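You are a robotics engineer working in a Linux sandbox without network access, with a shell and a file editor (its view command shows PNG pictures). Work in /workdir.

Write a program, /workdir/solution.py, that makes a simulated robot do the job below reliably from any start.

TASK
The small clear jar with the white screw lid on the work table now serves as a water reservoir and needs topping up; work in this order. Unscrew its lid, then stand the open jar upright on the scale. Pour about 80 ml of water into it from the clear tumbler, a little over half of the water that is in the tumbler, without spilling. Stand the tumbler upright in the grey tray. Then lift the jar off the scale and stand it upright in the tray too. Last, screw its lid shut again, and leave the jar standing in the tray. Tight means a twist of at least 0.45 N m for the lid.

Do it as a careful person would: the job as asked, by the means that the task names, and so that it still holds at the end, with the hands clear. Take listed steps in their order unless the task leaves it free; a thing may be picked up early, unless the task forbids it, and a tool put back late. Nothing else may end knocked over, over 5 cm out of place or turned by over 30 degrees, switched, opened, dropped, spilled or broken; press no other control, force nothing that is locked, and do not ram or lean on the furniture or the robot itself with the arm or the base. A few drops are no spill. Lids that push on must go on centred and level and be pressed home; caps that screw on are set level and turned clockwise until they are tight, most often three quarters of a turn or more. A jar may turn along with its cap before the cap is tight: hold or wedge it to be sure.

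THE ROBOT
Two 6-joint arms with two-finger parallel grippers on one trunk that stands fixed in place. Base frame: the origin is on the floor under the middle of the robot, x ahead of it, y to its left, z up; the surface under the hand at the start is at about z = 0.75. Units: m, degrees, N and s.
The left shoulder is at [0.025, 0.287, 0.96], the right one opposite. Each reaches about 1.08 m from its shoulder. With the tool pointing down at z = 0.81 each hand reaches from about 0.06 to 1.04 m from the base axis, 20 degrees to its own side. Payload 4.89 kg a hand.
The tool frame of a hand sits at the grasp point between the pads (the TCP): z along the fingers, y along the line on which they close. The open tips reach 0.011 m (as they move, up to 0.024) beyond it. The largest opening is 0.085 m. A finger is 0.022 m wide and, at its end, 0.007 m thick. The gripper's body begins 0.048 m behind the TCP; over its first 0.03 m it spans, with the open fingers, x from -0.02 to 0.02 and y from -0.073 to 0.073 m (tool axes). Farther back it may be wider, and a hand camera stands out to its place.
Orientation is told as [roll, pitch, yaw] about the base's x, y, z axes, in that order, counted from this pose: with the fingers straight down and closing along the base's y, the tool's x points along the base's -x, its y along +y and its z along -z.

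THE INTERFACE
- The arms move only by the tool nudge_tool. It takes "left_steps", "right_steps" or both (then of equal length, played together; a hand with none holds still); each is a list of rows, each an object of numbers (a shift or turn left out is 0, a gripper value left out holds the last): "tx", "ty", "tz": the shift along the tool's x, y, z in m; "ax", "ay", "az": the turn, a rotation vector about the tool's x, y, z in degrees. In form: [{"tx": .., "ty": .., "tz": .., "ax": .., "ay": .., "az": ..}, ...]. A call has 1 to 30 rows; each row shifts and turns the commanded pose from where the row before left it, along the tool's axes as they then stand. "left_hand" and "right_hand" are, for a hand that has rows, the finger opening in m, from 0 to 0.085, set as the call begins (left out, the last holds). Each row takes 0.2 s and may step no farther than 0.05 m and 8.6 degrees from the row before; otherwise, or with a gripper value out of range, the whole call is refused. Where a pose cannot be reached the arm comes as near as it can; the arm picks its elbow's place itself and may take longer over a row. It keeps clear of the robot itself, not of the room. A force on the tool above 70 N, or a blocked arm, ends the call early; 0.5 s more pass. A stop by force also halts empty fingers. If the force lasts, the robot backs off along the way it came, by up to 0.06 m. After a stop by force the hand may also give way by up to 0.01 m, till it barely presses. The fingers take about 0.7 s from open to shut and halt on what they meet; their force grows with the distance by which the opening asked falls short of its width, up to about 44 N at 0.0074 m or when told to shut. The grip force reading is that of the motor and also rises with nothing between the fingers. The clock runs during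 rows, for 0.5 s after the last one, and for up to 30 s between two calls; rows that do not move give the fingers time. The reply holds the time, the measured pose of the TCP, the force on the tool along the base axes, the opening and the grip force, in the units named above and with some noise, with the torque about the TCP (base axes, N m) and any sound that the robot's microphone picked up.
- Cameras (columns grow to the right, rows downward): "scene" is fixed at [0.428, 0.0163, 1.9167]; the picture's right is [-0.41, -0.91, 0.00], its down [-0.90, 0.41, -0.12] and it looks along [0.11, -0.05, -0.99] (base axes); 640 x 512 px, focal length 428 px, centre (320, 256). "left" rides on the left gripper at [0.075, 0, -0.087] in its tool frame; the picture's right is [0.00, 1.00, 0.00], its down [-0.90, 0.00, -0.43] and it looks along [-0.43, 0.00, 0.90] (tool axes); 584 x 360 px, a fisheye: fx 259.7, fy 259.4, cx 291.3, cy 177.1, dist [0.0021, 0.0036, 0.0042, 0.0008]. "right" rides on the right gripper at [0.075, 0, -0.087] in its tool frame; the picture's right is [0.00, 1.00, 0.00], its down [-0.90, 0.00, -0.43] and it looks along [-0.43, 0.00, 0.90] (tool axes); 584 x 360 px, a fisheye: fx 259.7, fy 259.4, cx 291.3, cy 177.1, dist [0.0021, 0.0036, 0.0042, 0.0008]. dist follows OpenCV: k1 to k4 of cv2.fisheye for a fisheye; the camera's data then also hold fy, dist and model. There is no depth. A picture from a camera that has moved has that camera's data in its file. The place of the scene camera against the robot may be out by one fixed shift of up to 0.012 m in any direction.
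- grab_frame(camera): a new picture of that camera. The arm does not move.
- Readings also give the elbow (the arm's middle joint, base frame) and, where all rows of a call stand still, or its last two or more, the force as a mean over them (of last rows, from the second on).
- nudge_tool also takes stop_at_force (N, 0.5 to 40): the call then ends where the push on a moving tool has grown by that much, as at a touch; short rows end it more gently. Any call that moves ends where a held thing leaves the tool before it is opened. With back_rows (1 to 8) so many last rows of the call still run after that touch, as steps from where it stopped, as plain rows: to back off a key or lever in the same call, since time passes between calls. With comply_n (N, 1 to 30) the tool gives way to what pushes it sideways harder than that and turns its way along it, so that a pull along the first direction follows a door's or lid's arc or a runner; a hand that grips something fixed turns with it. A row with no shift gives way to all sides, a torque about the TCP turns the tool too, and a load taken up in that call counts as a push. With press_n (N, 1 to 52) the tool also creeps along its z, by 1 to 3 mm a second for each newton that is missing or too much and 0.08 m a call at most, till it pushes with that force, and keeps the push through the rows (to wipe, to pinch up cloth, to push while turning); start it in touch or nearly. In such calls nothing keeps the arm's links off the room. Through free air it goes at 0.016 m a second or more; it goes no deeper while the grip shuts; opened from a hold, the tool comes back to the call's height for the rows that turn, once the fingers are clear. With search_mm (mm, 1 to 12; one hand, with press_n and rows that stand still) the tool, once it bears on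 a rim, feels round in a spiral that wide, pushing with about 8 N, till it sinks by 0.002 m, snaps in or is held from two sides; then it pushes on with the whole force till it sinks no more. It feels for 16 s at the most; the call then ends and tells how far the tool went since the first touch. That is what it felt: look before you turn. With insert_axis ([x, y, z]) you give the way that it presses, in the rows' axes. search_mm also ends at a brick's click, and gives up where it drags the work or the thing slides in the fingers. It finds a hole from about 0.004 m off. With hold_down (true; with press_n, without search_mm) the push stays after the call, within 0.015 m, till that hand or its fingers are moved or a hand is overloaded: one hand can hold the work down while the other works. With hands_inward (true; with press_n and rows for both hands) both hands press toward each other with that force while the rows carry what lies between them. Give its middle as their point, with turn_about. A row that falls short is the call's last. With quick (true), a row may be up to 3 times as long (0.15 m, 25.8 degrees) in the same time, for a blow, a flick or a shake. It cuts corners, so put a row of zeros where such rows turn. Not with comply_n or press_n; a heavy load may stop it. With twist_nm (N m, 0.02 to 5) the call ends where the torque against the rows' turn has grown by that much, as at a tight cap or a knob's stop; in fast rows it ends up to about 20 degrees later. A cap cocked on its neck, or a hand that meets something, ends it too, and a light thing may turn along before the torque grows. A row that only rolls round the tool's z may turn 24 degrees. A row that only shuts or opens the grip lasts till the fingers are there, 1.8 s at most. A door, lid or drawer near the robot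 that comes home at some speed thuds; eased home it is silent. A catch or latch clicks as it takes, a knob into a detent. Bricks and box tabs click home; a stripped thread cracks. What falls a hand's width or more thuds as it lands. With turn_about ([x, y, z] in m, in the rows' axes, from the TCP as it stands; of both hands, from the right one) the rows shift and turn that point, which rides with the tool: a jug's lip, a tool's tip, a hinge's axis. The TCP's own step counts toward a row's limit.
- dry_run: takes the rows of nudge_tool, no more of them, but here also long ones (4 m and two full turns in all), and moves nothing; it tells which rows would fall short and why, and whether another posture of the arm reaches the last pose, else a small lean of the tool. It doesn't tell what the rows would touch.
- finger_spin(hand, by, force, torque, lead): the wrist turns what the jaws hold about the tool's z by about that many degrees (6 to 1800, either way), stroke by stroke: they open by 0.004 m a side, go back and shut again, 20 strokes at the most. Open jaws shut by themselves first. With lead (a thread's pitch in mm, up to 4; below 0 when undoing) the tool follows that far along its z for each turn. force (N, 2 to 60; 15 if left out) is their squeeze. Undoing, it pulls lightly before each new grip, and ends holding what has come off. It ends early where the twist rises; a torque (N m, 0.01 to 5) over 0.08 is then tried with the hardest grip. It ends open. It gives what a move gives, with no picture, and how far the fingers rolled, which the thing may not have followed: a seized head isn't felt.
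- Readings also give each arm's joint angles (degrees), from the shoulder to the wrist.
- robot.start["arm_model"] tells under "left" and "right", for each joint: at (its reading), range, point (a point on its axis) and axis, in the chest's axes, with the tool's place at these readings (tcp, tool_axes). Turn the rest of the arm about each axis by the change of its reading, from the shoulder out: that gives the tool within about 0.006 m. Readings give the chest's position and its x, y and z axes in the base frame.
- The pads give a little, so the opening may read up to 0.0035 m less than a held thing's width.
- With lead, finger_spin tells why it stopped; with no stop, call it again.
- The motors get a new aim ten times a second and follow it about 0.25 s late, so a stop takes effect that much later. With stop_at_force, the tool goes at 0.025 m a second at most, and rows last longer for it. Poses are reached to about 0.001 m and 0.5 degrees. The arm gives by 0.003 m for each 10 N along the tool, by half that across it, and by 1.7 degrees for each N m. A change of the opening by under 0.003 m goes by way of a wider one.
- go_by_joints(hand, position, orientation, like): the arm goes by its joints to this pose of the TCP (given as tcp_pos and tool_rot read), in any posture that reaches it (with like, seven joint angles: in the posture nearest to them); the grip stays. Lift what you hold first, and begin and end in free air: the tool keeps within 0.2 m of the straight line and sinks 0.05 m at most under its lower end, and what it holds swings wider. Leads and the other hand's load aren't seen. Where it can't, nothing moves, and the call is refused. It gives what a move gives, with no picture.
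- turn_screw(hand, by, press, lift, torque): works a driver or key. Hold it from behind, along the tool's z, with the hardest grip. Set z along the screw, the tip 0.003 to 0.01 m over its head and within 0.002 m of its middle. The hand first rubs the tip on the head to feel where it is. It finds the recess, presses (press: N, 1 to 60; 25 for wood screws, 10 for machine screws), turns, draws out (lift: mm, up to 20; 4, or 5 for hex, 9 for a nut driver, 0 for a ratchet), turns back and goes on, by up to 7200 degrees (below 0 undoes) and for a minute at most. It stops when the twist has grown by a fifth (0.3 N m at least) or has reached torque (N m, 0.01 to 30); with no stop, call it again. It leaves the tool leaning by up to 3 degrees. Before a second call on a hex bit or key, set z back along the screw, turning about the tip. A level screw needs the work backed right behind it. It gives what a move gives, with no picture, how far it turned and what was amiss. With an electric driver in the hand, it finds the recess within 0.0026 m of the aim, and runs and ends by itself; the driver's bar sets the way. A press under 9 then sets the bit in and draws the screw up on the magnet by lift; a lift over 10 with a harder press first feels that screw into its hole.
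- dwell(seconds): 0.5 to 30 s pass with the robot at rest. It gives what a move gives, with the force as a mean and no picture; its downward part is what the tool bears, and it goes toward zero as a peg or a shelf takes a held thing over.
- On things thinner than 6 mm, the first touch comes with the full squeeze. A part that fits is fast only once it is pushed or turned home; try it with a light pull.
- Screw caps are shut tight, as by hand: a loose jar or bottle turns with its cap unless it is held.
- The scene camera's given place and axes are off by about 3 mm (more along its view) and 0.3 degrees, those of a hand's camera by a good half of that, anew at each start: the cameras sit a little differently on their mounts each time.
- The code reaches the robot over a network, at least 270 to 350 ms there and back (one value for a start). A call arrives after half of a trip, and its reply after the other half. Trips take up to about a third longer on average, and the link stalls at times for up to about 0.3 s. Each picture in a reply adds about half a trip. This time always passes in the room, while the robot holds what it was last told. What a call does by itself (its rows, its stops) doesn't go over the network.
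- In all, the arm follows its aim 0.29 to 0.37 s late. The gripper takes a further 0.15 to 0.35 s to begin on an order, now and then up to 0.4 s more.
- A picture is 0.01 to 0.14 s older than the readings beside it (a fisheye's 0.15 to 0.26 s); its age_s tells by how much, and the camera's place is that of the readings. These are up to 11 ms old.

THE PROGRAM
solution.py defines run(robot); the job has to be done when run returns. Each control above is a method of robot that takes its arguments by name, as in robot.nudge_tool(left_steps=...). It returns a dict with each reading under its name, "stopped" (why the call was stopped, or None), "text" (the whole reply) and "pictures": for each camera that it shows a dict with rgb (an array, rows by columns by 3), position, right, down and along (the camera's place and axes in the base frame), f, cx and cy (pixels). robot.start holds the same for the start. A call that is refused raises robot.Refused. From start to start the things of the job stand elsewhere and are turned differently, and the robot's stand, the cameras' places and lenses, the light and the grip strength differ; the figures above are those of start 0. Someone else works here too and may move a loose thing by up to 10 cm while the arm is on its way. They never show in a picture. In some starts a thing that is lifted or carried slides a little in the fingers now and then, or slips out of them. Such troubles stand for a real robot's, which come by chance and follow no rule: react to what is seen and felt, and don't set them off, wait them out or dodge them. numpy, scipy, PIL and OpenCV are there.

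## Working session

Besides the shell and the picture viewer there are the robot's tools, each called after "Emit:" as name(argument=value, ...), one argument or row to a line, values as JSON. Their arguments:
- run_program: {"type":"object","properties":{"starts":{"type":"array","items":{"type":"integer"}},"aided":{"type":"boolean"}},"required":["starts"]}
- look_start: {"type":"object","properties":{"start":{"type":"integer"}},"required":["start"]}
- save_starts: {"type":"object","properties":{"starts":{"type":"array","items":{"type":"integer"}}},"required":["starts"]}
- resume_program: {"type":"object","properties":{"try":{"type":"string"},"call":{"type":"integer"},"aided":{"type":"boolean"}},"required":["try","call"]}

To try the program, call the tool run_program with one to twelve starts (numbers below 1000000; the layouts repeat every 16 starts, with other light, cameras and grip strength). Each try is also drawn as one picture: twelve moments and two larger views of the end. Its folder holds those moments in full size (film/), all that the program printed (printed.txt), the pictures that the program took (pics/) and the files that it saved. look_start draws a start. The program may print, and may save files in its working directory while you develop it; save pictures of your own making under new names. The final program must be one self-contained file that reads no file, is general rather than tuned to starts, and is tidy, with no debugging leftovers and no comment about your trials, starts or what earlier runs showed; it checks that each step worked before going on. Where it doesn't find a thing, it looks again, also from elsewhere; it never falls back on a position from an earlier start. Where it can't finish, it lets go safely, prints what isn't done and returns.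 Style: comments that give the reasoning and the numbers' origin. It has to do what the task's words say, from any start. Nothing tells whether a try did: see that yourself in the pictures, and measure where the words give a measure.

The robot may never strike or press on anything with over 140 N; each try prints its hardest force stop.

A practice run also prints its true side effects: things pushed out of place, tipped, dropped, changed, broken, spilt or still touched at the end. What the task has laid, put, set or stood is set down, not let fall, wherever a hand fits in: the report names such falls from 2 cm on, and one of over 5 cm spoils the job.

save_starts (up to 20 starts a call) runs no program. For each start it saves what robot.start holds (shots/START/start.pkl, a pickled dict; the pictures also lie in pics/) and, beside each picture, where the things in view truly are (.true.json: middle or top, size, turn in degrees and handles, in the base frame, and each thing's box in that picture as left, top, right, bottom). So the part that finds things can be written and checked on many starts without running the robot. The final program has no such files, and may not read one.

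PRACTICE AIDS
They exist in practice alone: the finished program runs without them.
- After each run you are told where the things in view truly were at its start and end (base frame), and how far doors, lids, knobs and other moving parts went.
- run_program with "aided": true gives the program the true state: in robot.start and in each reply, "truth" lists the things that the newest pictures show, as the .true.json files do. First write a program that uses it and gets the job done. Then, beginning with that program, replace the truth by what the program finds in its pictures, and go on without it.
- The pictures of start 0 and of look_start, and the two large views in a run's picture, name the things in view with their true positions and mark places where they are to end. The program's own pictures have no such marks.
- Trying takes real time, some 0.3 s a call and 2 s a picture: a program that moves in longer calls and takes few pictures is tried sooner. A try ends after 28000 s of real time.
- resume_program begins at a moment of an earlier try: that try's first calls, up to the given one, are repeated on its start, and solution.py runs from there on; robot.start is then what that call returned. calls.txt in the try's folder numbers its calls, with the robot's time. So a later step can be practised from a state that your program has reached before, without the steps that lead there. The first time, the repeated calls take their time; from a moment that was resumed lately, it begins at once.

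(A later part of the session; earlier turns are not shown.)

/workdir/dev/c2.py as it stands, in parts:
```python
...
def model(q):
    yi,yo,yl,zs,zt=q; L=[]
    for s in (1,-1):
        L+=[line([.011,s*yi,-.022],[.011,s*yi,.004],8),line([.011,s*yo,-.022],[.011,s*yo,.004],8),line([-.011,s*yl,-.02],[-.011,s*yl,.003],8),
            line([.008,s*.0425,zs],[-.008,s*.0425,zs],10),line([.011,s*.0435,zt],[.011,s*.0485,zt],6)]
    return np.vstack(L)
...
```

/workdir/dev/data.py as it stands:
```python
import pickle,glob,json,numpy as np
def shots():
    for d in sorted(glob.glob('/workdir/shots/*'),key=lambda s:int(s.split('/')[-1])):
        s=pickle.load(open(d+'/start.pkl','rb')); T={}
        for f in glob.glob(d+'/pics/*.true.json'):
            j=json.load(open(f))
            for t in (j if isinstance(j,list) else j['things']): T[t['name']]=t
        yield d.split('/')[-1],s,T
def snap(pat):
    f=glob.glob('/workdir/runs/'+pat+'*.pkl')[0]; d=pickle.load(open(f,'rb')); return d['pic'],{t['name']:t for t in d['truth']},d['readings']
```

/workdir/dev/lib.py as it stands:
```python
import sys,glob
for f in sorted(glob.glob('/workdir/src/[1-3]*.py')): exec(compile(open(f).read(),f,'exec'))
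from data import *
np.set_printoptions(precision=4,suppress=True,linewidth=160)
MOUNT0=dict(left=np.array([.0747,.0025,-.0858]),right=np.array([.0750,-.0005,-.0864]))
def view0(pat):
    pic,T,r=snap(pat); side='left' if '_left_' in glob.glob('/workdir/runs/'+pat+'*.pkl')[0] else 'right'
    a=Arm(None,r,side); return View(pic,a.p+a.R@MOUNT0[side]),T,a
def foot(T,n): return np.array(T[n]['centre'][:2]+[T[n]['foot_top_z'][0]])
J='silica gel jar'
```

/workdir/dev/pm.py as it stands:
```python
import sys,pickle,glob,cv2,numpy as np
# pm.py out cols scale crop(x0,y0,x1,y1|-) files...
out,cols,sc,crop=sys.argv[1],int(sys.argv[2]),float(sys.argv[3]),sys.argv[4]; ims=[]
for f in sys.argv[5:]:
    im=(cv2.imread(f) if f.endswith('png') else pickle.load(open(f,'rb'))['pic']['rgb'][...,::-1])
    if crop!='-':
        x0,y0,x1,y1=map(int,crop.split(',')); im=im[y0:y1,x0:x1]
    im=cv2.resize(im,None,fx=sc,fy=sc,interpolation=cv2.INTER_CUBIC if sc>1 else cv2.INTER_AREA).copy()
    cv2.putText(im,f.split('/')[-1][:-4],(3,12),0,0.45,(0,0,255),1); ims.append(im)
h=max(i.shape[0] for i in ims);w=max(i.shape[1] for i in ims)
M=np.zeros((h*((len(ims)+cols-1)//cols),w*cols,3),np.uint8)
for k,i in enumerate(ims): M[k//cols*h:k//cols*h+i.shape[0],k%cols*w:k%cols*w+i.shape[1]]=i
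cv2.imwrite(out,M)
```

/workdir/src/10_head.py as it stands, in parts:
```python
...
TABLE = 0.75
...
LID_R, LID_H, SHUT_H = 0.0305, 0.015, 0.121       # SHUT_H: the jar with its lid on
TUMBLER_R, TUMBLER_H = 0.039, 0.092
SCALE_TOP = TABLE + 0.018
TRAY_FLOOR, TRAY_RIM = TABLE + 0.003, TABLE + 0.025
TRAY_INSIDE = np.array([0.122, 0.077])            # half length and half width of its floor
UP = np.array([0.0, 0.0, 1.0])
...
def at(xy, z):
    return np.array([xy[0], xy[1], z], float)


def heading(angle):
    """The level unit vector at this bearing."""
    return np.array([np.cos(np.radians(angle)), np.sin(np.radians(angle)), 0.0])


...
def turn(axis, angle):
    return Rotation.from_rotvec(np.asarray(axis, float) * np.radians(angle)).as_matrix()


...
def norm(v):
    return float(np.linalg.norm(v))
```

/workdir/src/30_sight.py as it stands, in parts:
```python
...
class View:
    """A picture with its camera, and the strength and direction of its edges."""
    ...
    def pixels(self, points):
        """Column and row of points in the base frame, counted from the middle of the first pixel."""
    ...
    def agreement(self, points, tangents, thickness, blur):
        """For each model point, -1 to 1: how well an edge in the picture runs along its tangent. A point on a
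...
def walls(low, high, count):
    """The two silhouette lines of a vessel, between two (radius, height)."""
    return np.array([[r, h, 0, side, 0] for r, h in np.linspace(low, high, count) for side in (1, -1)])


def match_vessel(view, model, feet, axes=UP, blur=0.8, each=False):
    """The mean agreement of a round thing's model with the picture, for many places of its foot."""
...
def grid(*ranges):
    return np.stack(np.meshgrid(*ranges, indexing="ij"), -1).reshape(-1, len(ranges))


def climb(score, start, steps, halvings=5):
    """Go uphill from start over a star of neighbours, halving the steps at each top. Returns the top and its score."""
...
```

View /workdir/dev/m0.png

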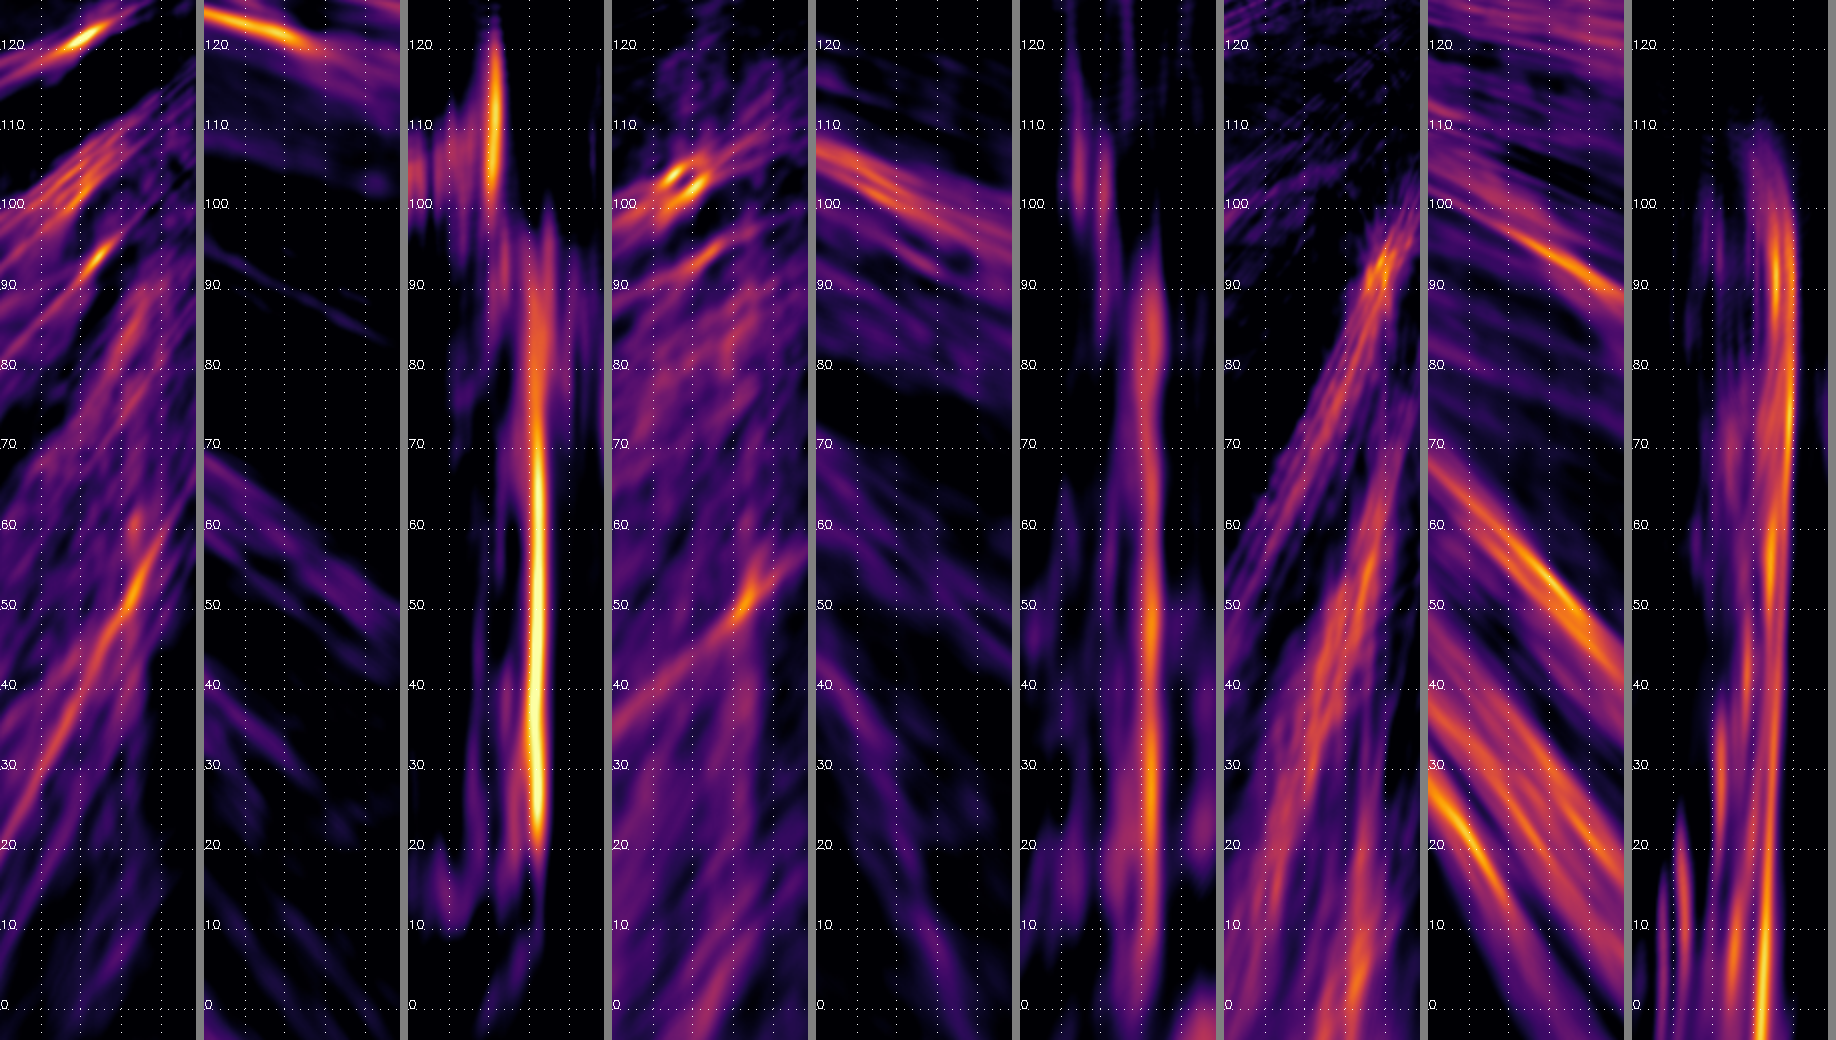

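```bash
cd /workdir; cat > dev/c4.py <<'E'
from lib import *
# flat things: response of rectangles by inset/height
def line(a,b,n): 
    a,b=np.array(a,float),np.array(b,float); return np.c_[np.linspace(a,b,n),np.tile((b-a)/norm(b-a),(n,1))]
ims=[]
for name,z,ext in (('print tray',0.775,0.15),('kitchen scale',0.768,0.15)):
  for cam in ('left','right','scene'):
    acc=0;k=0
    for n,s,T in shots():
        if name not in T: continue
        v=View(s['pictures'][cam]); t=T[name]; c=np.array(t.get('top') or t['centre']); yaw=t['yaw']+90
        X,Y=np.meshgrid(np.linspace(ext,-ext,601),np.linspace(ext,-ext,601),indexing='ij')
        P=at(c,z)+X[...,None]*heading(yaw)+Y[...,None]*heading(yaw+90); u,w=v.pixels(P)
        acc=acc+cv2.remap(np.float32(s['pictures'][cam]['rgb']),np.float32(u),np.float32(w),1);k+=1
    im=np.uint8(acc/k)[...,::-1].copy(); im[::100,::4]=(0,0,255); im[::4,::100]=(0,0,255); ims.append(im)
cv2.imwrite('m0.png',np.vstack([np.hstack(ims[:3]),np.hstack(ims[3:])]))
E
cd dev; time python3 c4.py
```

```text
real	0m11.758s
user	0m11.392s
sys	0m0.723s
```

View /workdir/dev/m0.png

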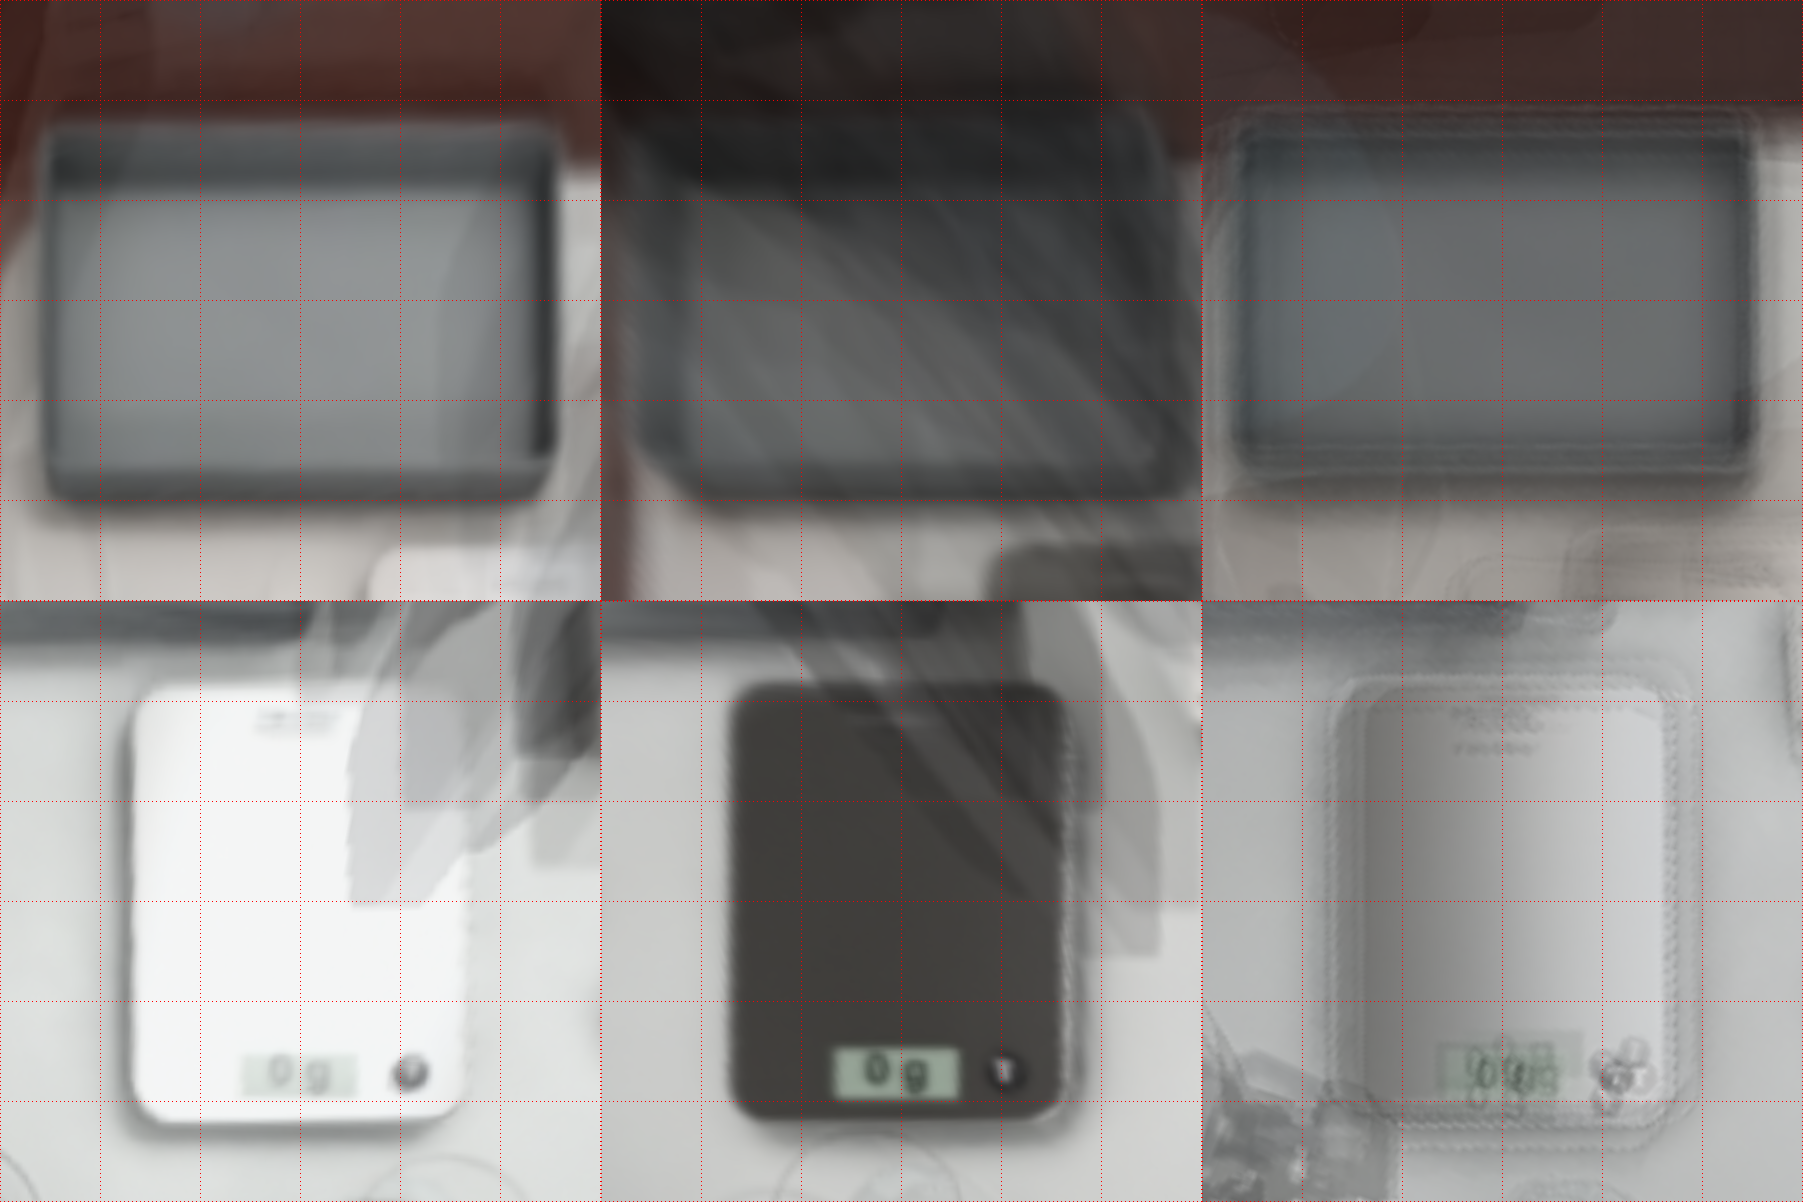

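Emit:
save_starts(
  starts=[16,17,18,19,20,21,22,23,24,25,26,27,28,29,30,31],
)

```text
shots/16: start.pkl, pics/000_scene.true.json, pics/000_right.true.json, pics/000_left.true.json
shots/17: start.pkl, pics/000_scene.true.json, pics/000_right.true.json, pics/000_left.true.json
shots/18: start.pkl, pics/000_scene.true.json, pics/000_right.true.json, pics/000_left.true.json
shots/19: start.pkl, pics/000_scene.true.json, pics/000_right.true.json, pics/000_left.true.json
shots/20: start.pkl, pics/000_scene.true.json, pics/000_right.true.json, pics/000_left.true.json
shots/21: start.pkl, pics/000_scene.true.json, pics/000_right.true.json, pics/000_left.true.json
shots/22: start.pkl, pics/000_scene.true.json, pics/000_right.true.json, pics/000_left.true.json
shots/23: start.pkl, pics/000_scene.true.json, pics/000_right.true.json, pics/000_left.true.json
shots/24: start.pkl, pics/000_scene.true.json, pics/000_right.true.json, pics/000_left.true.json
shots/25: start.pkl, pics/000_scene.true.json, pics/000_right.true.json, pics/000_left.true.json
shots/26: start.pkl, pics/000_scene.true.json, pics/000_right.true.json, pics/000_left.true.json
shots/27: start.pkl, pics/000_scene.true.json, pics/000_right.true.json, pics/000_left.true.json
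shots/28: start.pkl, pics/000_scene.true.json, pics/000_right.true.json, pics/000_left.true.json
shots/29: start.pkl, pics/000_scene.true.json, pics/000_right.true.json, pics/000_left.true.json
shots/30: start.pkl, pics/000_scene.true.json, pics/000_right.true.json, pics/000_left.true.json
shots/31: start.pkl, pics/000_scene.true.json, pics/000_right.true.json, pics/000_left.true.json
```

```bash
cd /workdir; cat >> src/30_sight.py <<'E'


def line(a, b, count):
    """Points on a straight edge. Rows: the point and its tangent."""
    a, b = np.array(a, float), np.array(b, float)
    return np.c_[np.linspace(a, b, count), np.tile((b - a) / norm(b - a), (count, 1))]


def rectangle(half_x, half_y, z, count, x=0.0):
    """The four sides of a level rectangle, without its rounded corners."""
    return np.vstack([line([x + s * half_x, -0.8 * half_y, z], [x + s * half_x, 0.8 * half_y, z], count) for s in (1, -1)] +
                     [line([x - 0.8 * half_x, s * half_y, z], [x + 0.8 * half_x, s * half_y, z], count) for s in (1, -1)])


def match_flat(view, model, poses, blur=0.8):
    """The mean agreement of a model made of lines, for many poses (x, y, yaw) on the table."""
    c, s = np.cos(np.radians(poses[:, 2:])), np.sin(np.radians(poses[:, 2:]))
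    points, tangents = (np.stack([c * x - s * y, s * x + c * y, z + 0 * c], -1) for x, y, z in (model.T[:3], model.T[3:]))
    points[..., :2] += poses[:, None, :2]
    return view.agreement(points, tangents, 0.0, blur).mean(1)
E
cat > dev/c5.py <<'E'
from lib import *
def pose(t): c=t.get('top') or t['centre']; return np.array([c[0],c[1],t['yaw']+90])
V=[]
for p in ['006*/22','006*/26','006*/30','006*/63','006*/64','006*/67','006*/68','006*/20','010*/03','010*/09']:
    v,T,a=view0(p)
    if 'print tray' in T: V.append((v,pose(T['print tray'])))
for n,s,T in shots():
    if int(n)<10: V.append((View(s['pictures']['left']),pose(T['print tray'])))
rows=[]
for side in range(4):
    D=np.arange(-0.012,0.016,.00025);H=np.arange(.035,-.004,-.00025); acc=0
    for v,p in V:
        r=rectangle(.077,.122,0,10)[side*10:side*10+10]; nrm=[[1,0,0],[-1,0,0],[0,1,0],[0,-1,0]][side]
        Rz=turn(UP,p[2]); dd,hh=np.meshgrid(D,H)
        P=(r[None,:,:3]+dd.reshape(-1,1,1)*np.array(nrm)+(TABLE+hh).reshape(-1,1,1)*UP)@Rz.T+at(p,0)
        acc=acc+v.agreement(P,r[:,3:]@Rz.T,0,.8).mean(1).reshape(dd.shape)/len(V)
    im=cv2.applyColorMap(np.uint8(np.clip(acc*1.8,0,1)*255),cv2.COLORMAP_INFERNO); im=cv2.resize(im,None,fx=4,fy=4)
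    for r in (-.01,-.005,0,.005,.01): im[::8,int((r+.012)*16000)+2]=255
    for h in np.arange(0,.034,.005): im[int((.035-h)*16000)+2,::8]=255; cv2.putText(im,'%d'%round(h*1000),(0,int((.035-h)*16000)),0,.4,(255,255,255))
    rows.append(np.pad(im,((0,0),(0,8),(0,0)),constant_values=128))
cv2.imwrite('m0.png',np.hstack(rows))
E
cd dev; time python3 c5.py; cd ..;  python3 dev/pm.py dev/m1.png 3 1.0 - runs/006_start0/{20,22,30,63,64,67,68,21,23}*.pkl
```

```text
real	0m14.399s
user	0m11.761s
sys	0m2.224s
```

View /workdir/dev/m0.png

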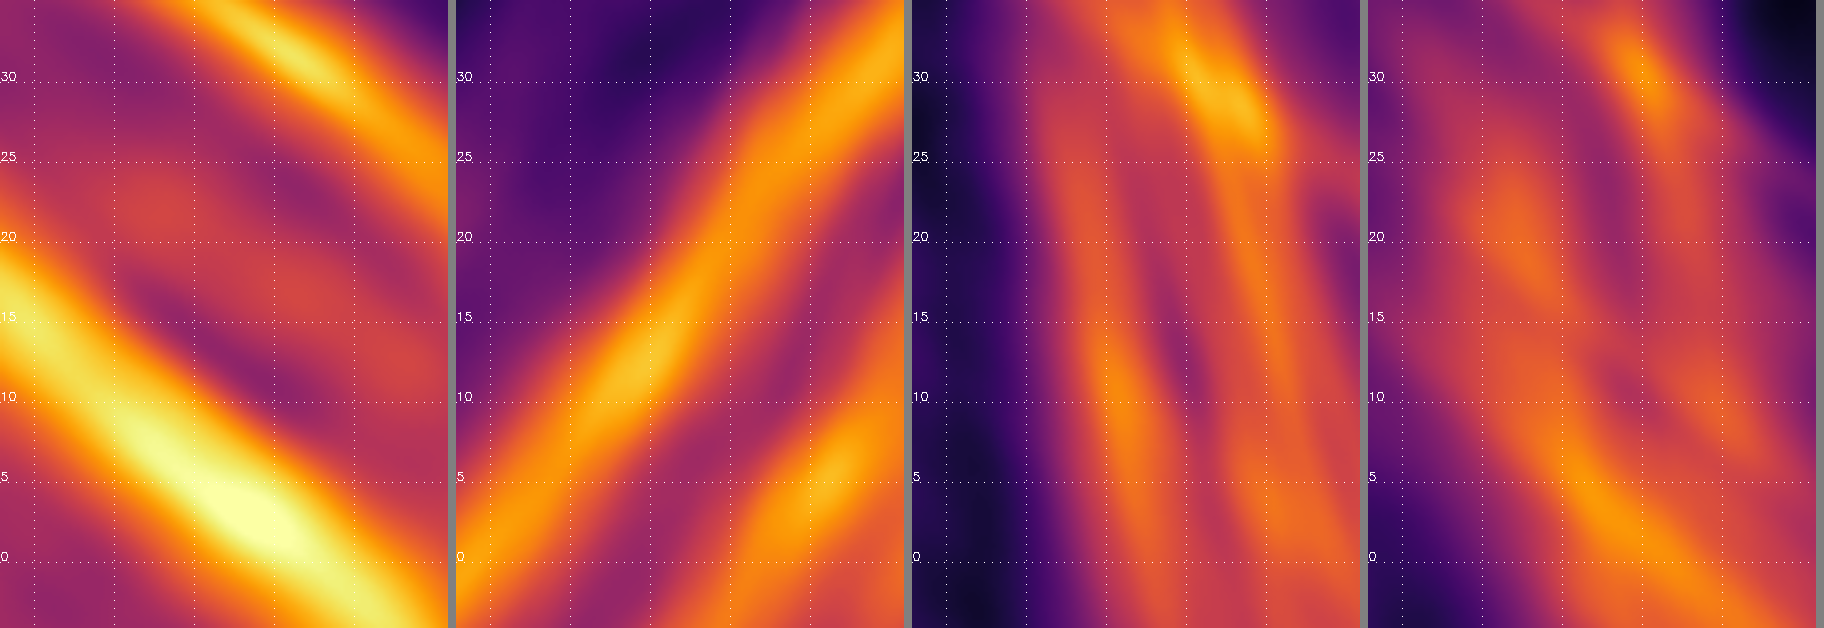

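View /workdir/dev/m1.png

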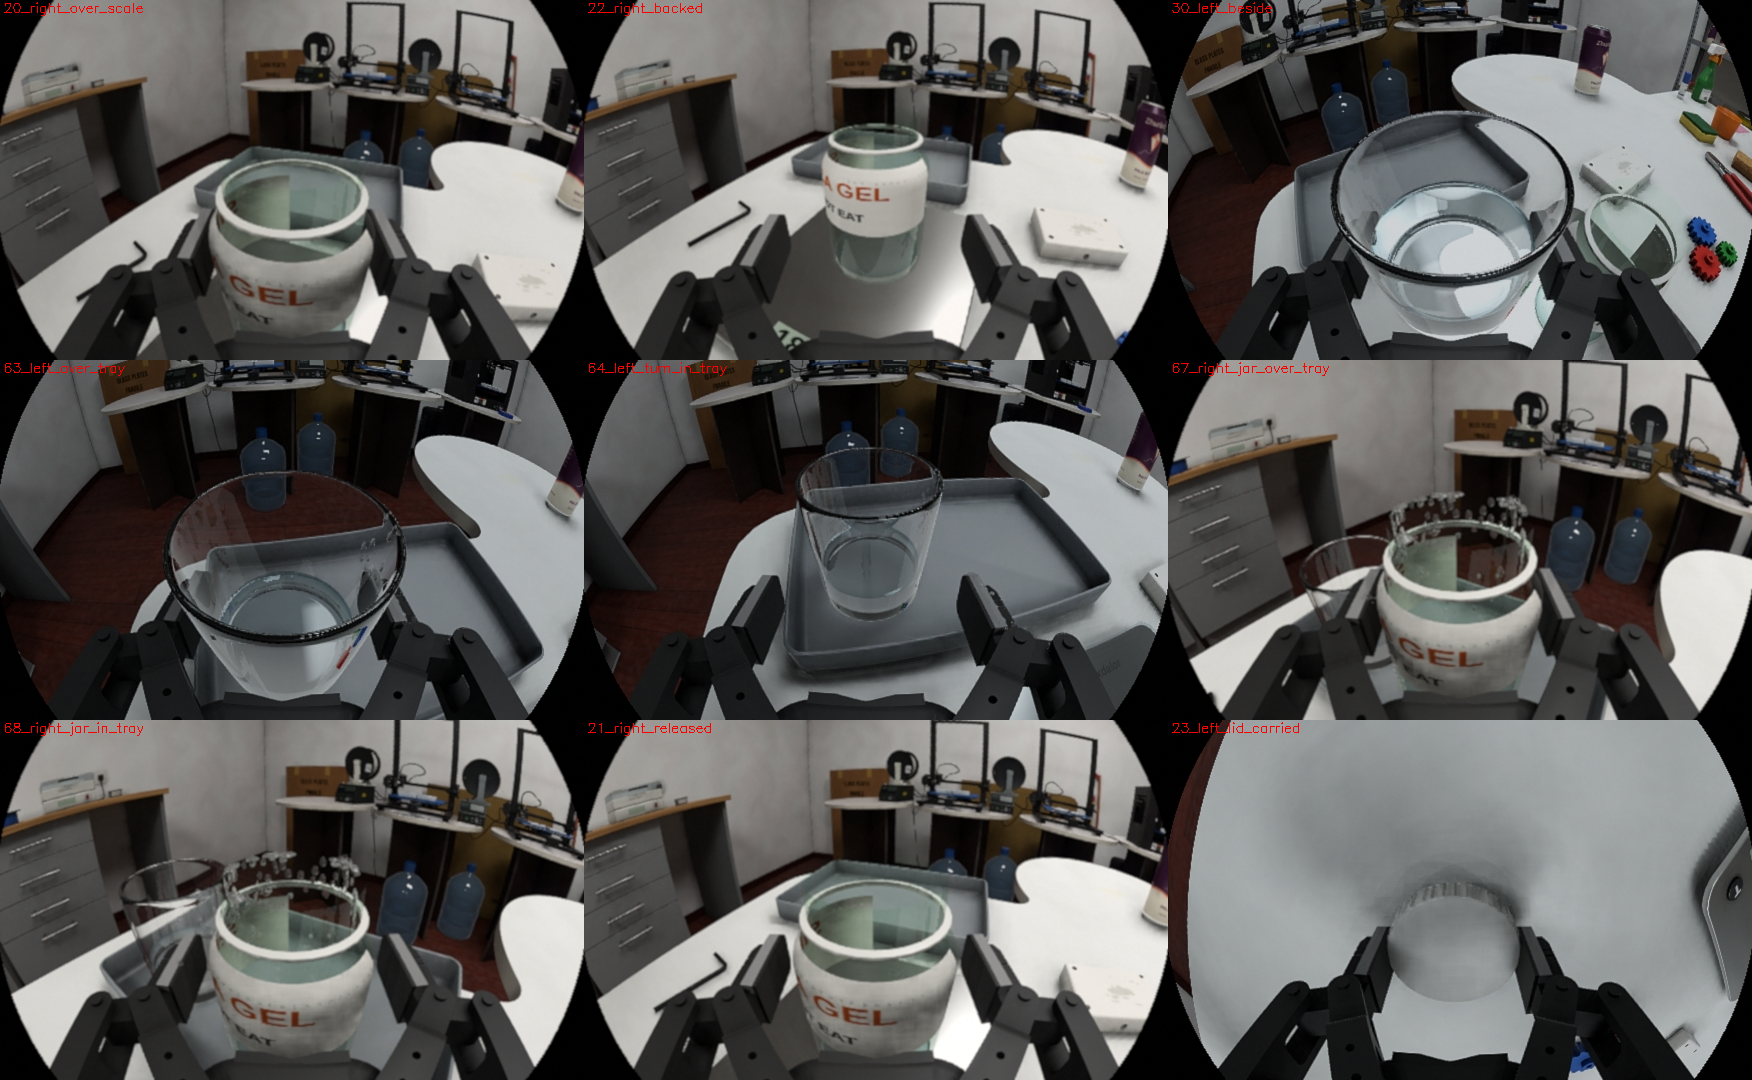

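```bash
cd /workdir; sed -i 's/TRAY_FLOOR, TRAY_RIM = TABLE + 0.003, TABLE + 0.025/TRAY_FLOOR, TRAY_RIM = TABLE + 0.004, TABLE + 0.030/' src/10_head.py; cat > src/35_models.py <<'E'


# The edges that each thing shows, measured in close pictures; heights count from its foot.
LID_EDGES = np.vstack([arc(0.0303, 0.0155, 28), arc(0.0305, 0.0, 8, 150), walls((0.0307, 0.004), (0.0307, 0.012), 2)])
BEAD_EDGES = np.vstack([arc(0.029, 0.1034, 24, thickness=s * 0.00145) for s in (1, -1)])     # the ring under the thread
BODY_EDGES = np.vstack([walls((0.0361, 0.012), (0.0361, 0.085), 7), arc(0.0362, 0.0505, 5, 140), arc(0.032, 0.0937, 4, 140),
                        arc(0.034, 0.004, 5, 140)])
SHUT_JAR_EDGES = np.vstack([BODY_EDGES, LID_EDGES + [0, SHUT_H - LID_H, 0, 0, 0]])
OPEN_JAR_EDGES = np.vstack([BODY_EDGES, BEAD_EDGES])
RIM_EDGES = np.vstack([arc(0.0388, TUMBLER_H, 20, thickness=s * 0.0008) for s in (1, -1)])
TUMBLER_EDGES = np.vstack([RIM_EDGES, walls((0.0362, 0.008), (0.0394, 0.08), 7), arc(0.0363, 0.003, 6, 140)])
# The scale's x runs from its display to its pan, the tray's x across it.
DISPLAY_X, DISPLAY_HALF, PAN_X = -0.086, (0.0125, 0.031), 0.018
SCALE_EDGES = np.vstack([rectangle(0.109, 0.084, SCALE_TOP, 8), rectangle(*DISPLAY_HALF, SCALE_TOP, 2, DISPLAY_X)])
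TRAY_EDGES = np.vstack([rectangle(0.084, 0.129, TRAY_RIM, 7), rectangle(0.081, 0.126, TRAY_FLOOR, 4)])


def search(view, score, ranges, steps, height, keep=6):
    """Try a grid of poses (x, y and perhaps a yaw), climb from the best peaks, and give them as (score, pose),
    the best first. score(poses, blur) rates poses; the blur is matched to the grid's step."""
    ticks = [np.arange(low, high + step, step) for (low, high), step in zip(ranges, steps)]
    poses = grid(*ticks)
    distance = norm(at(poses.mean(0), height) - view.eye)
    blur = float(np.clip(np.round(0.45 * steps[0] * view.picture["f"] / distance * 2) / 2, 0.8, 4.0))
    coarse = np.concatenate([score(part, blur) for part in np.array_split(poses, 1 + len(poses) // 4000)])
    cube = coarse.reshape([len(t) for t in ticks])
    peaks = np.flatnonzero(cube == ndimage.maximum_filter(cube, 3))
    found = []
    for pose in poses[peaks[np.argsort(-coarse[peaks])[:keep]]]:
        pose, _ = climb(lambda p: score(p, blur), pose, np.array(steps) / 2, 2)
        pose, value = climb(lambda p: score(p, 0.8), pose, np.array(steps) / 4, 4)
        found.append((value, pose))
    return sorted(found, key=lambda f: -f[0])


def search_vessel(view, model, floor, ranges, step):
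    return search(view, lambda xy, blur: match_vessel(view, model, np.c_[xy, np.full(len(xy), floor)], blur=blur),
                  ranges, (step, step), floor + 0.06)


def search_flat(view, model, ranges, step=0.012):
    return search(view, lambda poses, blur: match_flat(view, model, poses, blur), ranges, (step, step, 600 * step), TABLE, 10)
E
cat > dev/e1.py <<'E'
from lib import *
import time
cams=sys.argv[2].split(',')
for n,s,T in shots():
    out=n.rjust(2)
    for cam in cams:
        v=View(s['pictures'][cam]); t0=time.time()
        what=sys.argv[1]; name=dict(jar=J,tum='tumbler',tray='print tray',scale='kitchen scale')[what]
        if name not in T: out+=' | -'.ljust(45); continue
        c=np.array((T[name].get('top') or T[name]['centre'])[:2])
        if what in('jar','tum'):
            m=SHUT_JAR_EDGES if what=='jar' else TUMBLER_EDGES
            F=search_vessel(v,m,TABLE,[(.32,.8),(-.55,.38)],.005); tr=search_vessel(v,m,TABLE,[(c[0]-.01,c[0]+.01),(c[1]-.01,c[1]+.01)],.004)[0]
        else:
            m=TRAY_EDGES if what=='tray' else SCALE_EDGES; y=T[name]['yaw']+90
            F=search_flat(v,m,[(.5,1.08),(-.3,.35),(-90,90) if what=='tray' else (-180,180)]); tr=search_flat(v,m,[(c[0]-.01,c[0]+.01),(c[1]-.01,c[1]+.01),(y-3,y+3)],.004)[0]
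        good=[f for f in F if norm(f[1][:2]-c)<.025]; bad=[f for f in F if norm(f[1][:2]-c)>=.025]
        out+=' | %s true %.2f hit %.2f false %.2f e %5.1f %5.1f %s %.1fs'%('ok ' if good and good[0][0]==F[0][0] else 'BAD',tr[0],good[0][0] if good else 0,bad[0][0] if bad else 0,*((tr[1][:2]-c)*1000),'' if len(tr[1])<3 else '%4.1f'%((good[0][1][2] if good else tr[1][2])-y),time.time()-t0)
    print(out,flush=True)
E
cd dev; (python3 e1.py jar scene,left,right > e_jar.txt & python3 e1.py tum scene,left,right > e_tum.txt; wait); cat e_jar.txt e_tum.txt
```

```text
 0 | BAD true 0.31 hit 0.31 false 0.41 e -14.5   2.2  1.2s | ok  true 0.31 hit 0.31 false 0.27 e   2.1  -1.4  1.4s | ok  true 0.47 hit 0.47 false 0.39 e   1.0   1.0  1.2s
 1 | ok  true 0.32 hit 0.32 false 0.29 e   3.4   4.3  1.1s | BAD true 0.13 hit 0.00 false 0.23 e  -2.0  -4.4  1.2s | ok  true 0.47 hit 0.47 false 0.37 e   0.2  -1.8  1.2s
 2 | ok  true 0.37 hit 0.37 false 0.30 e  -2.5   8.1  1.0s | ok  true 0.40 hit 0.40 false 0.30 e   0.0  -1.5  1.3s | BAD true 0.35 hit 0.35 false 0.45 e  -2.1  -1.6  1.2s
 3 | ok  true 0.43 hit 0.43 false 0.41 e  -4.1   1.8  1.1s | ok  true 0.33 hit 0.33 false 0.28 e  -0.9   7.9  1.2s | ok  true 0.40 hit 0.40 false 0.34 e  -0.7   0.6  1.1s
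 4 | ok  true 0.38 hit 0.38 false 0.27 e  11.8  -2.6  0.9s | ok  true 0.37 hit 0.37 false 0.31 e  -1.6  -3.9  1.3s | BAD true 0.33 hit 0.33 false 0.44 e   0.0  -1.4  1.2s
 5 | ok  true 0.35 hit 0.35 false 0.30 e   3.6   2.9  1.2s | ok  true 0.31 hit 0.31 false 0.27 e   0.7   3.7  1.2s | ok  true 0.35 hit 0.35 false 0.22 e  -2.0   1.6  1.2s
 6 | BAD true 0.21 hit 0.00 false 0.45 e  -5.6   4.0  1.1s | ok  true 0.32 hit 0.32 false 0.29 e   1.2   5.5  1.3s | ok  true 0.43 hit 0.43 false 0.33 e   0.2   1.2  1.3s
 7 | BAD true 0.39 hit 0.39 false 0.49 e   2.4 -11.4  1.1s | ok  true 0.35 hit 0.35 false 0.26 e  -4.1   2.9  1.2s | ok  true 0.44 hit 0.44 false 0.41 e   1.0   0.0  1.3s
 8 | ok  true 0.47 hit 0.47 false 0.40 e  -1.9 -13.0  1.0s | ok  true 0.41 hit 0.41 false 0.31 e   0.3   0.6  1.3s | ok  true 0.48 hit 0.48 false 0.24 e   0.3   0.3  1.4s
 9 | BAD true 0.35 hit 0.35 false 0.37 e   5.3   8.1  1.1s | ok  true 0.38 hit 0.38 false 0.31 e  -0.5   2.0  1.4s | ok  true 0.43 hit 0.43 false 0.30 e  -2.5  -0.5  1.3s
10 | BAD true 0.45 hit 0.45 false 0.47 e   2.5   6.1  1.0s | ok  true 0.33 hit 0.33 false 0.31 e  -0.6   2.8  1.3s | ok  true 0.38 hit 0.38 false 0.32 e   2.8  -1.2  1.3s
11 | ok  true 0.43 hit 0.43 false 0.39 e  -0.1   2.9  1.1s | ok  true 0.30 hit 0.30 false 0.28 e   0.6   7.9  1.3s | ok  true 0.37 hit 0.37 false 0.25 e   0.1  -0.9  1.4s
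12 | BAD true 0.34 hit 0.34 false 0.42 e   1.2  -1.0  1.1s | ok  true 0.45 hit 0.45 false 0.30 e   0.4  10.1  1.3s | BAD true 0.01 hit 0.00 false 0.20 e  15.7  13.1  1.5s
13 | ok  true 0.47 hit 0.47 false 0.43 e  -0.8  -3.9  1.0s | ok  true 0.44 hit 0.44 false 0.29 e  -2.1  -0.6  1.4s | ok  true 0.44 hit 0.44 false 0.24 e  -3.6   0.0  1.3s
14 | BAD true 0.28 hit 0.00 false 0.36 e  10.2 -12.4  1.1s | ok  true 0.30 hit 0.30 false 0.24 e  -1.1   3.1  1.3s | ok  true 0.46 hit 0.46 false 0.34 e  -0.1  -0.6  1.3s
15 | ok  true 0.39 hit 0.39 false 0.30 e  -3.0  -3.2  1.0s | ok  true 0.47 hit 0.47 false 0.46 e   1.7   2.0  1.2s | ok  true 0.38 hit 0.38 false 0.26 e   1.8   2.1  1.3s
16 | BAD true 0.31 hit 0.31 false 0.38 e   1.4   0.4  1.1s | ok  true 0.40 hit 0.40 false 0.35 e  -2.8   1.1  1.5s | BAD true 0.39 hit 0.39 false 0.40 e  -2.8   0.5  1.3s
17 | BAD true 0.40 hit 0.40 false 0.46 e   2.1  -3.0  1.2s | ok  true 0.44 hit 0.44 false 0.37 e   3.4   7.9  1.2s | ok  true 0.46 hit 0.46 false 0.31 e   3.8   0.8  1.2s
18 | ok  true 0.47 hit 0.47 false 0.40 e  -3.5   1.4  1.0s | BAD true 0.43 hit 0.43 false 0.43 e   0.5  -2.0  1.3s | BAD true 0.00 hit 0.00 false 0.23 e -10.0 -10.0  1.8s
19 | ok  true 0.33 hit 0.33 false 0.30 e  -6.6  -2.5  1.1s | ok  true 0.43 hit 0.43 false 0.27 e   2.1   7.4  1.2s | BAD true 0.00 hit 0.00 false 0.33 e  12.9   5.3  1.3s
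20 | ok  true 0.39 hit 0.39 false 0.32 e   6.2  -0.3  1.1s | ok  true 0.39 hit 0.39 false 0.32 e  -2.8   2.9  1.4s | BAD true 0.47 hit 0.47 false 0.56 e  -2.4  -0.1  1.4s
21 | ok  true 0.43 hit 0.43 false 0.30 e   3.7 -11.3  1.2s | ok  true 0.35 hit 0.35 false 0.29 e  -1.1   3.0  1.3s | ok  true 0.33 hit 0.33 false 0.22 e   1.3   0.1  1.4s
22 | ok  true 0.41 hit 0.41 false 0.28 e  -6.1  -1.9  1.0s | BAD true 0.33 hit 0.33 false 0.35 e   0.5   0.9  1.3s | ok  true 0.56 hit 0.56 false 0.51 e  -0.6  -0.3  1.3s
23 | BAD true 0.33 hit 0.33 false 0.44 e   7.4  -4.3  1.0s | ok  true 0.31 hit 0.31 false 0.26 e   2.5   7.6  1.4s | BAD true 0.49 hit 0.49 false 0.49 e  -3.2  -0.4  1.3s
24 | BAD true 0.38 hit 0.38 false 0.39 e  -5.5  -8.4  1.0s | ok  true 0.47 hit 0.47 false 0.35 e  -0.3   0.9  1.4s | ok  true 0.42 hit 0.42 false 0.22 e  -3.3  -0.1  1.3s
25 | ok  true 0.45 hit 0.45 false 0.30 e  -7.1   4.6  1.0s | ok  true 0.37 hit 0.37 false 0.27 e  -1.1   0.6  1.1s | ok  true 0.43 hit 0.43 false 0.28 e   2.2  -0.4  1.1s
26 | ok  true 0.47 hit 0.47 false 0.46 e   3.0   5.4  1.0s | BAD true 0.33 hit 0.33 false 0.40 e  -0.4   0.3  1.3s | ok  true 0.38 hit 0.38 false 0.31 e   2.0  -3.1  1.2s
27 | BAD true 0.28 hit 0.00 false 0.31 e   4.0  -9.4  1.2s | BAD true 0.10 hit 0.00 false 0.41 e  -2.1   1.0  1.6s | ok  true 0.37 hit 0.37 false 0.29 e  -0.3  -0.8  1.4s
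28 | ok  true 0.29 hit 0.29 false 0.27 e  -9.4  -4.4  1.1s | BAD true 0.32 hit 0.32 false 0.43 e   1.0   3.2  1.2s | ok  true 0.40 hit 0.40 false 0.29 e   2.4   1.2  1.3s
29 | BAD true 0.42 hit 0.42 false 0.55 e   7.2   3.4  1.3s | ok  true 0.34 hit 0.34 false 0.31 e  -1.8   4.5  1.2s | ok  true 0.44 hit 0.44 false 0.27 e   0.1  -0.8  1.3s
30 | ok  true 0.33 hit 0.33 false 0.31 e   8.0  -0.4  0.9s | BAD true 0.28 hit 0.28 false 0.35 e   3.1   5.0  1.2s | BAD true 0.41 hit 0.41 false 0.42 e  -3.5  -1.8  1.2s
31 | ok  true 0.39 hit 0.39 false 0.33 e  -5.5  -7.2  1.0s | ok  true 0.39 hit 0.39 false 0.28 e  -0.6   2.6  1.3s | ok  true 0.50 hit 0.50 false 0.29 e  -0.5   0.0  1.2s
 0 | ok  true 0.40 hit 0.40 false 0.36 e -11.8   2.8  1.3s | ok  true 0.30 hit 0.30 false 0.27 e   1.9  -1.6  1.2s | ok  true 0.43 hit 0.43 false 0.37 e   0.9   3.3  1.2s
 1 | ok  true 0.33 hit 0.33 false 0.30 e   7.7   5.8  0.9s | ok  true 0.36 hit 0.36 false 0.24 e  -0.5   0.0  1.3s | ok  true 0.42 hit 0.42 false 0.35 e   2.0  -4.4  1.2s
 2 | ok  true 0.44 hit 0.44 false 0.28 e  -3.9   8.3  1.1s | ok  true 0.45 hit 0.45 false 0.29 e  -0.1   2.1  0.9s | ok  true 0.43 hit 0.43 false 0.39 e  -1.8   0.4  1.0s
 3 | ok  true 0.45 hit 0.45 false 0.40 e  -6.9   1.1  0.9s | ok  true 0.46 hit 0.46 false 0.27 e  -1.6   1.0  1.1s | ok  true 0.42 hit 0.42 false 0.31 e   1.5   0.4  1.1s
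 4 | ok  true 0.40 hit 0.40 false 0.27 e   9.0  -2.5  0.9s | ok  true 0.46 hit 0.46 false 0.31 e  -2.0  -0.6  1.0s | ok  true 0.40 hit 0.40 false 0.39 e   1.9  -1.1  1.2s
 5 | ok  true 0.40 hit 0.40 false 0.29 e   6.2   6.5  1.0s | ok  true 0.47 hit 0.47 false 0.25 e  -0.1   4.8  1.1s | ok  true 0.39 hit 0.39 false 0.23 e  -2.5   0.6  1.2s
 6 | BAD true 0.42 hit 0.42 false 0.45 e  -4.0   3.1  1.0s | ok  true 0.45 hit 0.45 false 0.27 e   1.2   4.5  1.1s | ok  true 0.43 hit 0.43 false 0.34 e   2.5   0.6  1.1s
 7 | ok  true 0.47 hit 0.47 false 0.45 e   4.5 -12.9  0.9s | BAD true 0.31 hit 0.31 false 0.37 e  -1.5   1.9  1.2s | ok  true 0.42 hit 0.42 false 0.39 e   2.7   0.5  1.1s
 8 | ok  true 0.42 hit 0.42 false 0.36 e   0.4 -16.5  0.9s | ok  true 0.38 hit 0.38 false 0.37 e  -1.0   1.1  1.1s | ok  true 0.46 hit 0.46 false 0.30 e  -0.2   8.8  1.2s
 9 | ok  true 0.38 hit 0.38 false 0.31 e   7.1   8.3  1.1s | ok  true 0.51 hit 0.51 false 0.32 e   1.6   2.8  1.1s | ok  true 0.46 hit 0.46 false 0.27 e  -0.6  -1.0  1.3s
10 | BAD true 0.39 hit 0.39 false 0.44 e   3.5   4.5  1.1s | ok  true 0.44 hit 0.44 false 0.30 e   3.1   3.1  1.2s | ok  true 0.43 hit 0.43 false 0.35 e   3.1  -2.9  1.2s
11 | ok  true 0.41 hit 0.41 false 0.34 e   0.0   2.1  1.0s | ok  true 0.43 hit 0.42 false 0.25 e  -4.4   1.4  1.1s | ok  true 0.26 hit 0.26 false 0.25 e   4.0   5.9  1.1s
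12 | ok  true 0.42 hit 0.42 false 0.31 e   1.1   4.2  0.9s | BAD true 0.27 hit 0.27 false 0.29 e   1.4   5.2  1.2s | BAD true 0.11 hit 0.00 false 0.23 e   2.9   0.1  1.2s
13 | ok  true 0.42 hit 0.42 false 0.41 e   0.6  -4.5  1.1s | ok  true 0.45 hit 0.45 false 0.30 e  -2.5  -0.5  1.1s | ok  true 0.46 hit 0.46 false 0.28 e  -1.4  -0.6  1.2s
14 | ok  true 0.42 hit 0.42 false 0.36 e   6.2 -11.9  0.9s | BAD true 0.27 hit 0.27 false 0.34 e   1.1  -1.5  1.2s | ok  true 0.34 hit 0.34 false 0.33 e  -1.3   1.8  1.3s
15 | ok  true 0.35 hit 0.35 false 0.28 e  -5.2  -3.2  0.9s | ok  true 0.51 hit 0.51 false 0.30 e  -0.1   2.8  1.1s | ok  true 0.44 hit 0.44 false 0.30 e   0.4   1.4  1.3s
16 | ok  true 0.45 hit 0.45 false 0.36 e   1.1   2.9  1.0s | ok  true 0.35 hit 0.35 false 0.30 e  -1.0   0.4  1.2s | BAD true 0.36 hit 0.36 false 0.41 e  -0.5  -2.0  1.3s
17 | ok  true 0.38 hit 0.38 false 0.31 e  -4.5  -4.1  1.0s | ok  true 0.53 hit 0.53 false 0.34 e   2.1   3.1  1.2s | ok  true 0.42 hit 0.42 false 0.29 e   6.0  -2.2  1.1s
18 | ok  true 0.50 hit 0.50 false 0.35 e  -2.1  -0.1  1.0s | ok  true 0.52 hit 0.52 false 0.29 e   1.0   1.1  1.3s | ok  true 0.42 hit 0.42 false 0.25 e  -0.9  -3.6  1.1s
19 | ok  true 0.34 hit 0.34 false 0.30 e  -6.3  -3.9  0.9s | BAD true 0.26 hit 0.26 false 0.27 e   2.2   0.8  1.2s | ok  true 0.30 hit 0.30 false 0.29 e   4.6  -3.4  1.2s
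20 | ok  true 0.44 hit 0.44 false 0.31 e   7.9  -1.6  1.0s | ok  true 0.42 hit 0.42 false 0.30 e  -1.5   3.5  1.3s | BAD true 0.42 hit 0.42 false 0.46 e  -2.1   0.5  1.3s
21 | ok  true 0.36 hit 0.36 false 0.31 e   4.8  -9.5  1.0s | ok  true 0.41 hit 0.41 false 0.27 e  -3.8   3.1  1.2s | ok  true 0.39 hit 0.39 false 0.24 e  -1.8  -2.7  1.0s
22 | ok  true 0.41 hit 0.41 false 0.28 e  -6.1  -1.1  0.9s | ok  true 0.46 hit 0.46 false 0.32 e  -0.1   0.8  1.1s | BAD true 0.41 hit 0.41 false 0.46 e   0.1  -0.9  1.2s
23 | ok  true 0.40 hit 0.40 false 0.39 e   9.6  -4.0  0.9s | BAD true 0.32 hit 0.32 false 0.38 e   4.9   2.8  1.1s | BAD true 0.38 hit 0.38 false 0.43 e  -3.4  -1.9  1.1s
24 | ok  true 0.40 hit 0.40 false 0.28 e  -2.6  -8.1  1.2s | ok  true 0.53 hit 0.53 false 0.34 e  -0.9  -0.5  1.1s | ok  true 0.43 hit 0.43 false 0.28 e  -3.1   3.1  1.1s
25 | ok  true 0.43 hit 0.43 false 0.30 e  -7.3   5.4  1.1s | BAD true 0.24 hit 0.24 false 0.29 e   1.4   0.5  1.5s | ok  true 0.46 hit 0.46 false 0.28 e   3.5  -1.4  1.1s
26 | BAD true 0.34 hit 0.34 false 0.43 e   5.1   3.9  1.0s | ok  true 0.41 hit 0.41 false 0.39 e   1.0   3.5  1.2s | ok  true 0.39 hit 0.39 false 0.33 e   3.8  -2.2  1.2s
27 | ok  true 0.44 hit 0.44 false 0.32 e   6.4  -8.5  0.9s | ok  true 0.46 hit 0.46 false 0.26 e  -2.8  -0.9  1.2s | BAD true 0.22 hit 0.00 false 0.27 e  -0.6  -2.9  1.2s
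28 | BAD true 0.22 hit 0.00 false 0.29 e -10.1  -2.5  0.9s | ok  true 0.45 hit 0.45 false 0.32 e   2.0   2.1  1.2s | ok  true 0.44 hit 0.45 false 0.29 e   2.6   2.7  1.1s
29 | BAD true 0.37 hit 0.37 false 0.49 e   6.5   2.8  0.8s | ok  true 0.37 hit 0.37 false 0.29 e  -4.5   2.8  1.1s | ok  true 0.40 hit 0.40 false 0.27 e   2.0  -1.7  1.3s
30 | ok  true 0.41 hit 0.41 false 0.28 e   7.5   1.5  0.9s | ok  true 0.43 hit 0.43 false 0.35 e   2.1   0.1  1.2s | ok  true 0.43 hit 0.43 false 0.37 e  -1.9  -2.5  1.1s
31 | ok  true 0.41 hit 0.41 false 0.30 e  -4.0  -4.1  0.8s | ok  true 0.42 hit 0.42 false 0.27 e  -0.2   1.8  1.0s | ok  true 0.43 hit 0.43 false 0.32 e   0.0   0.6  1.0s
```

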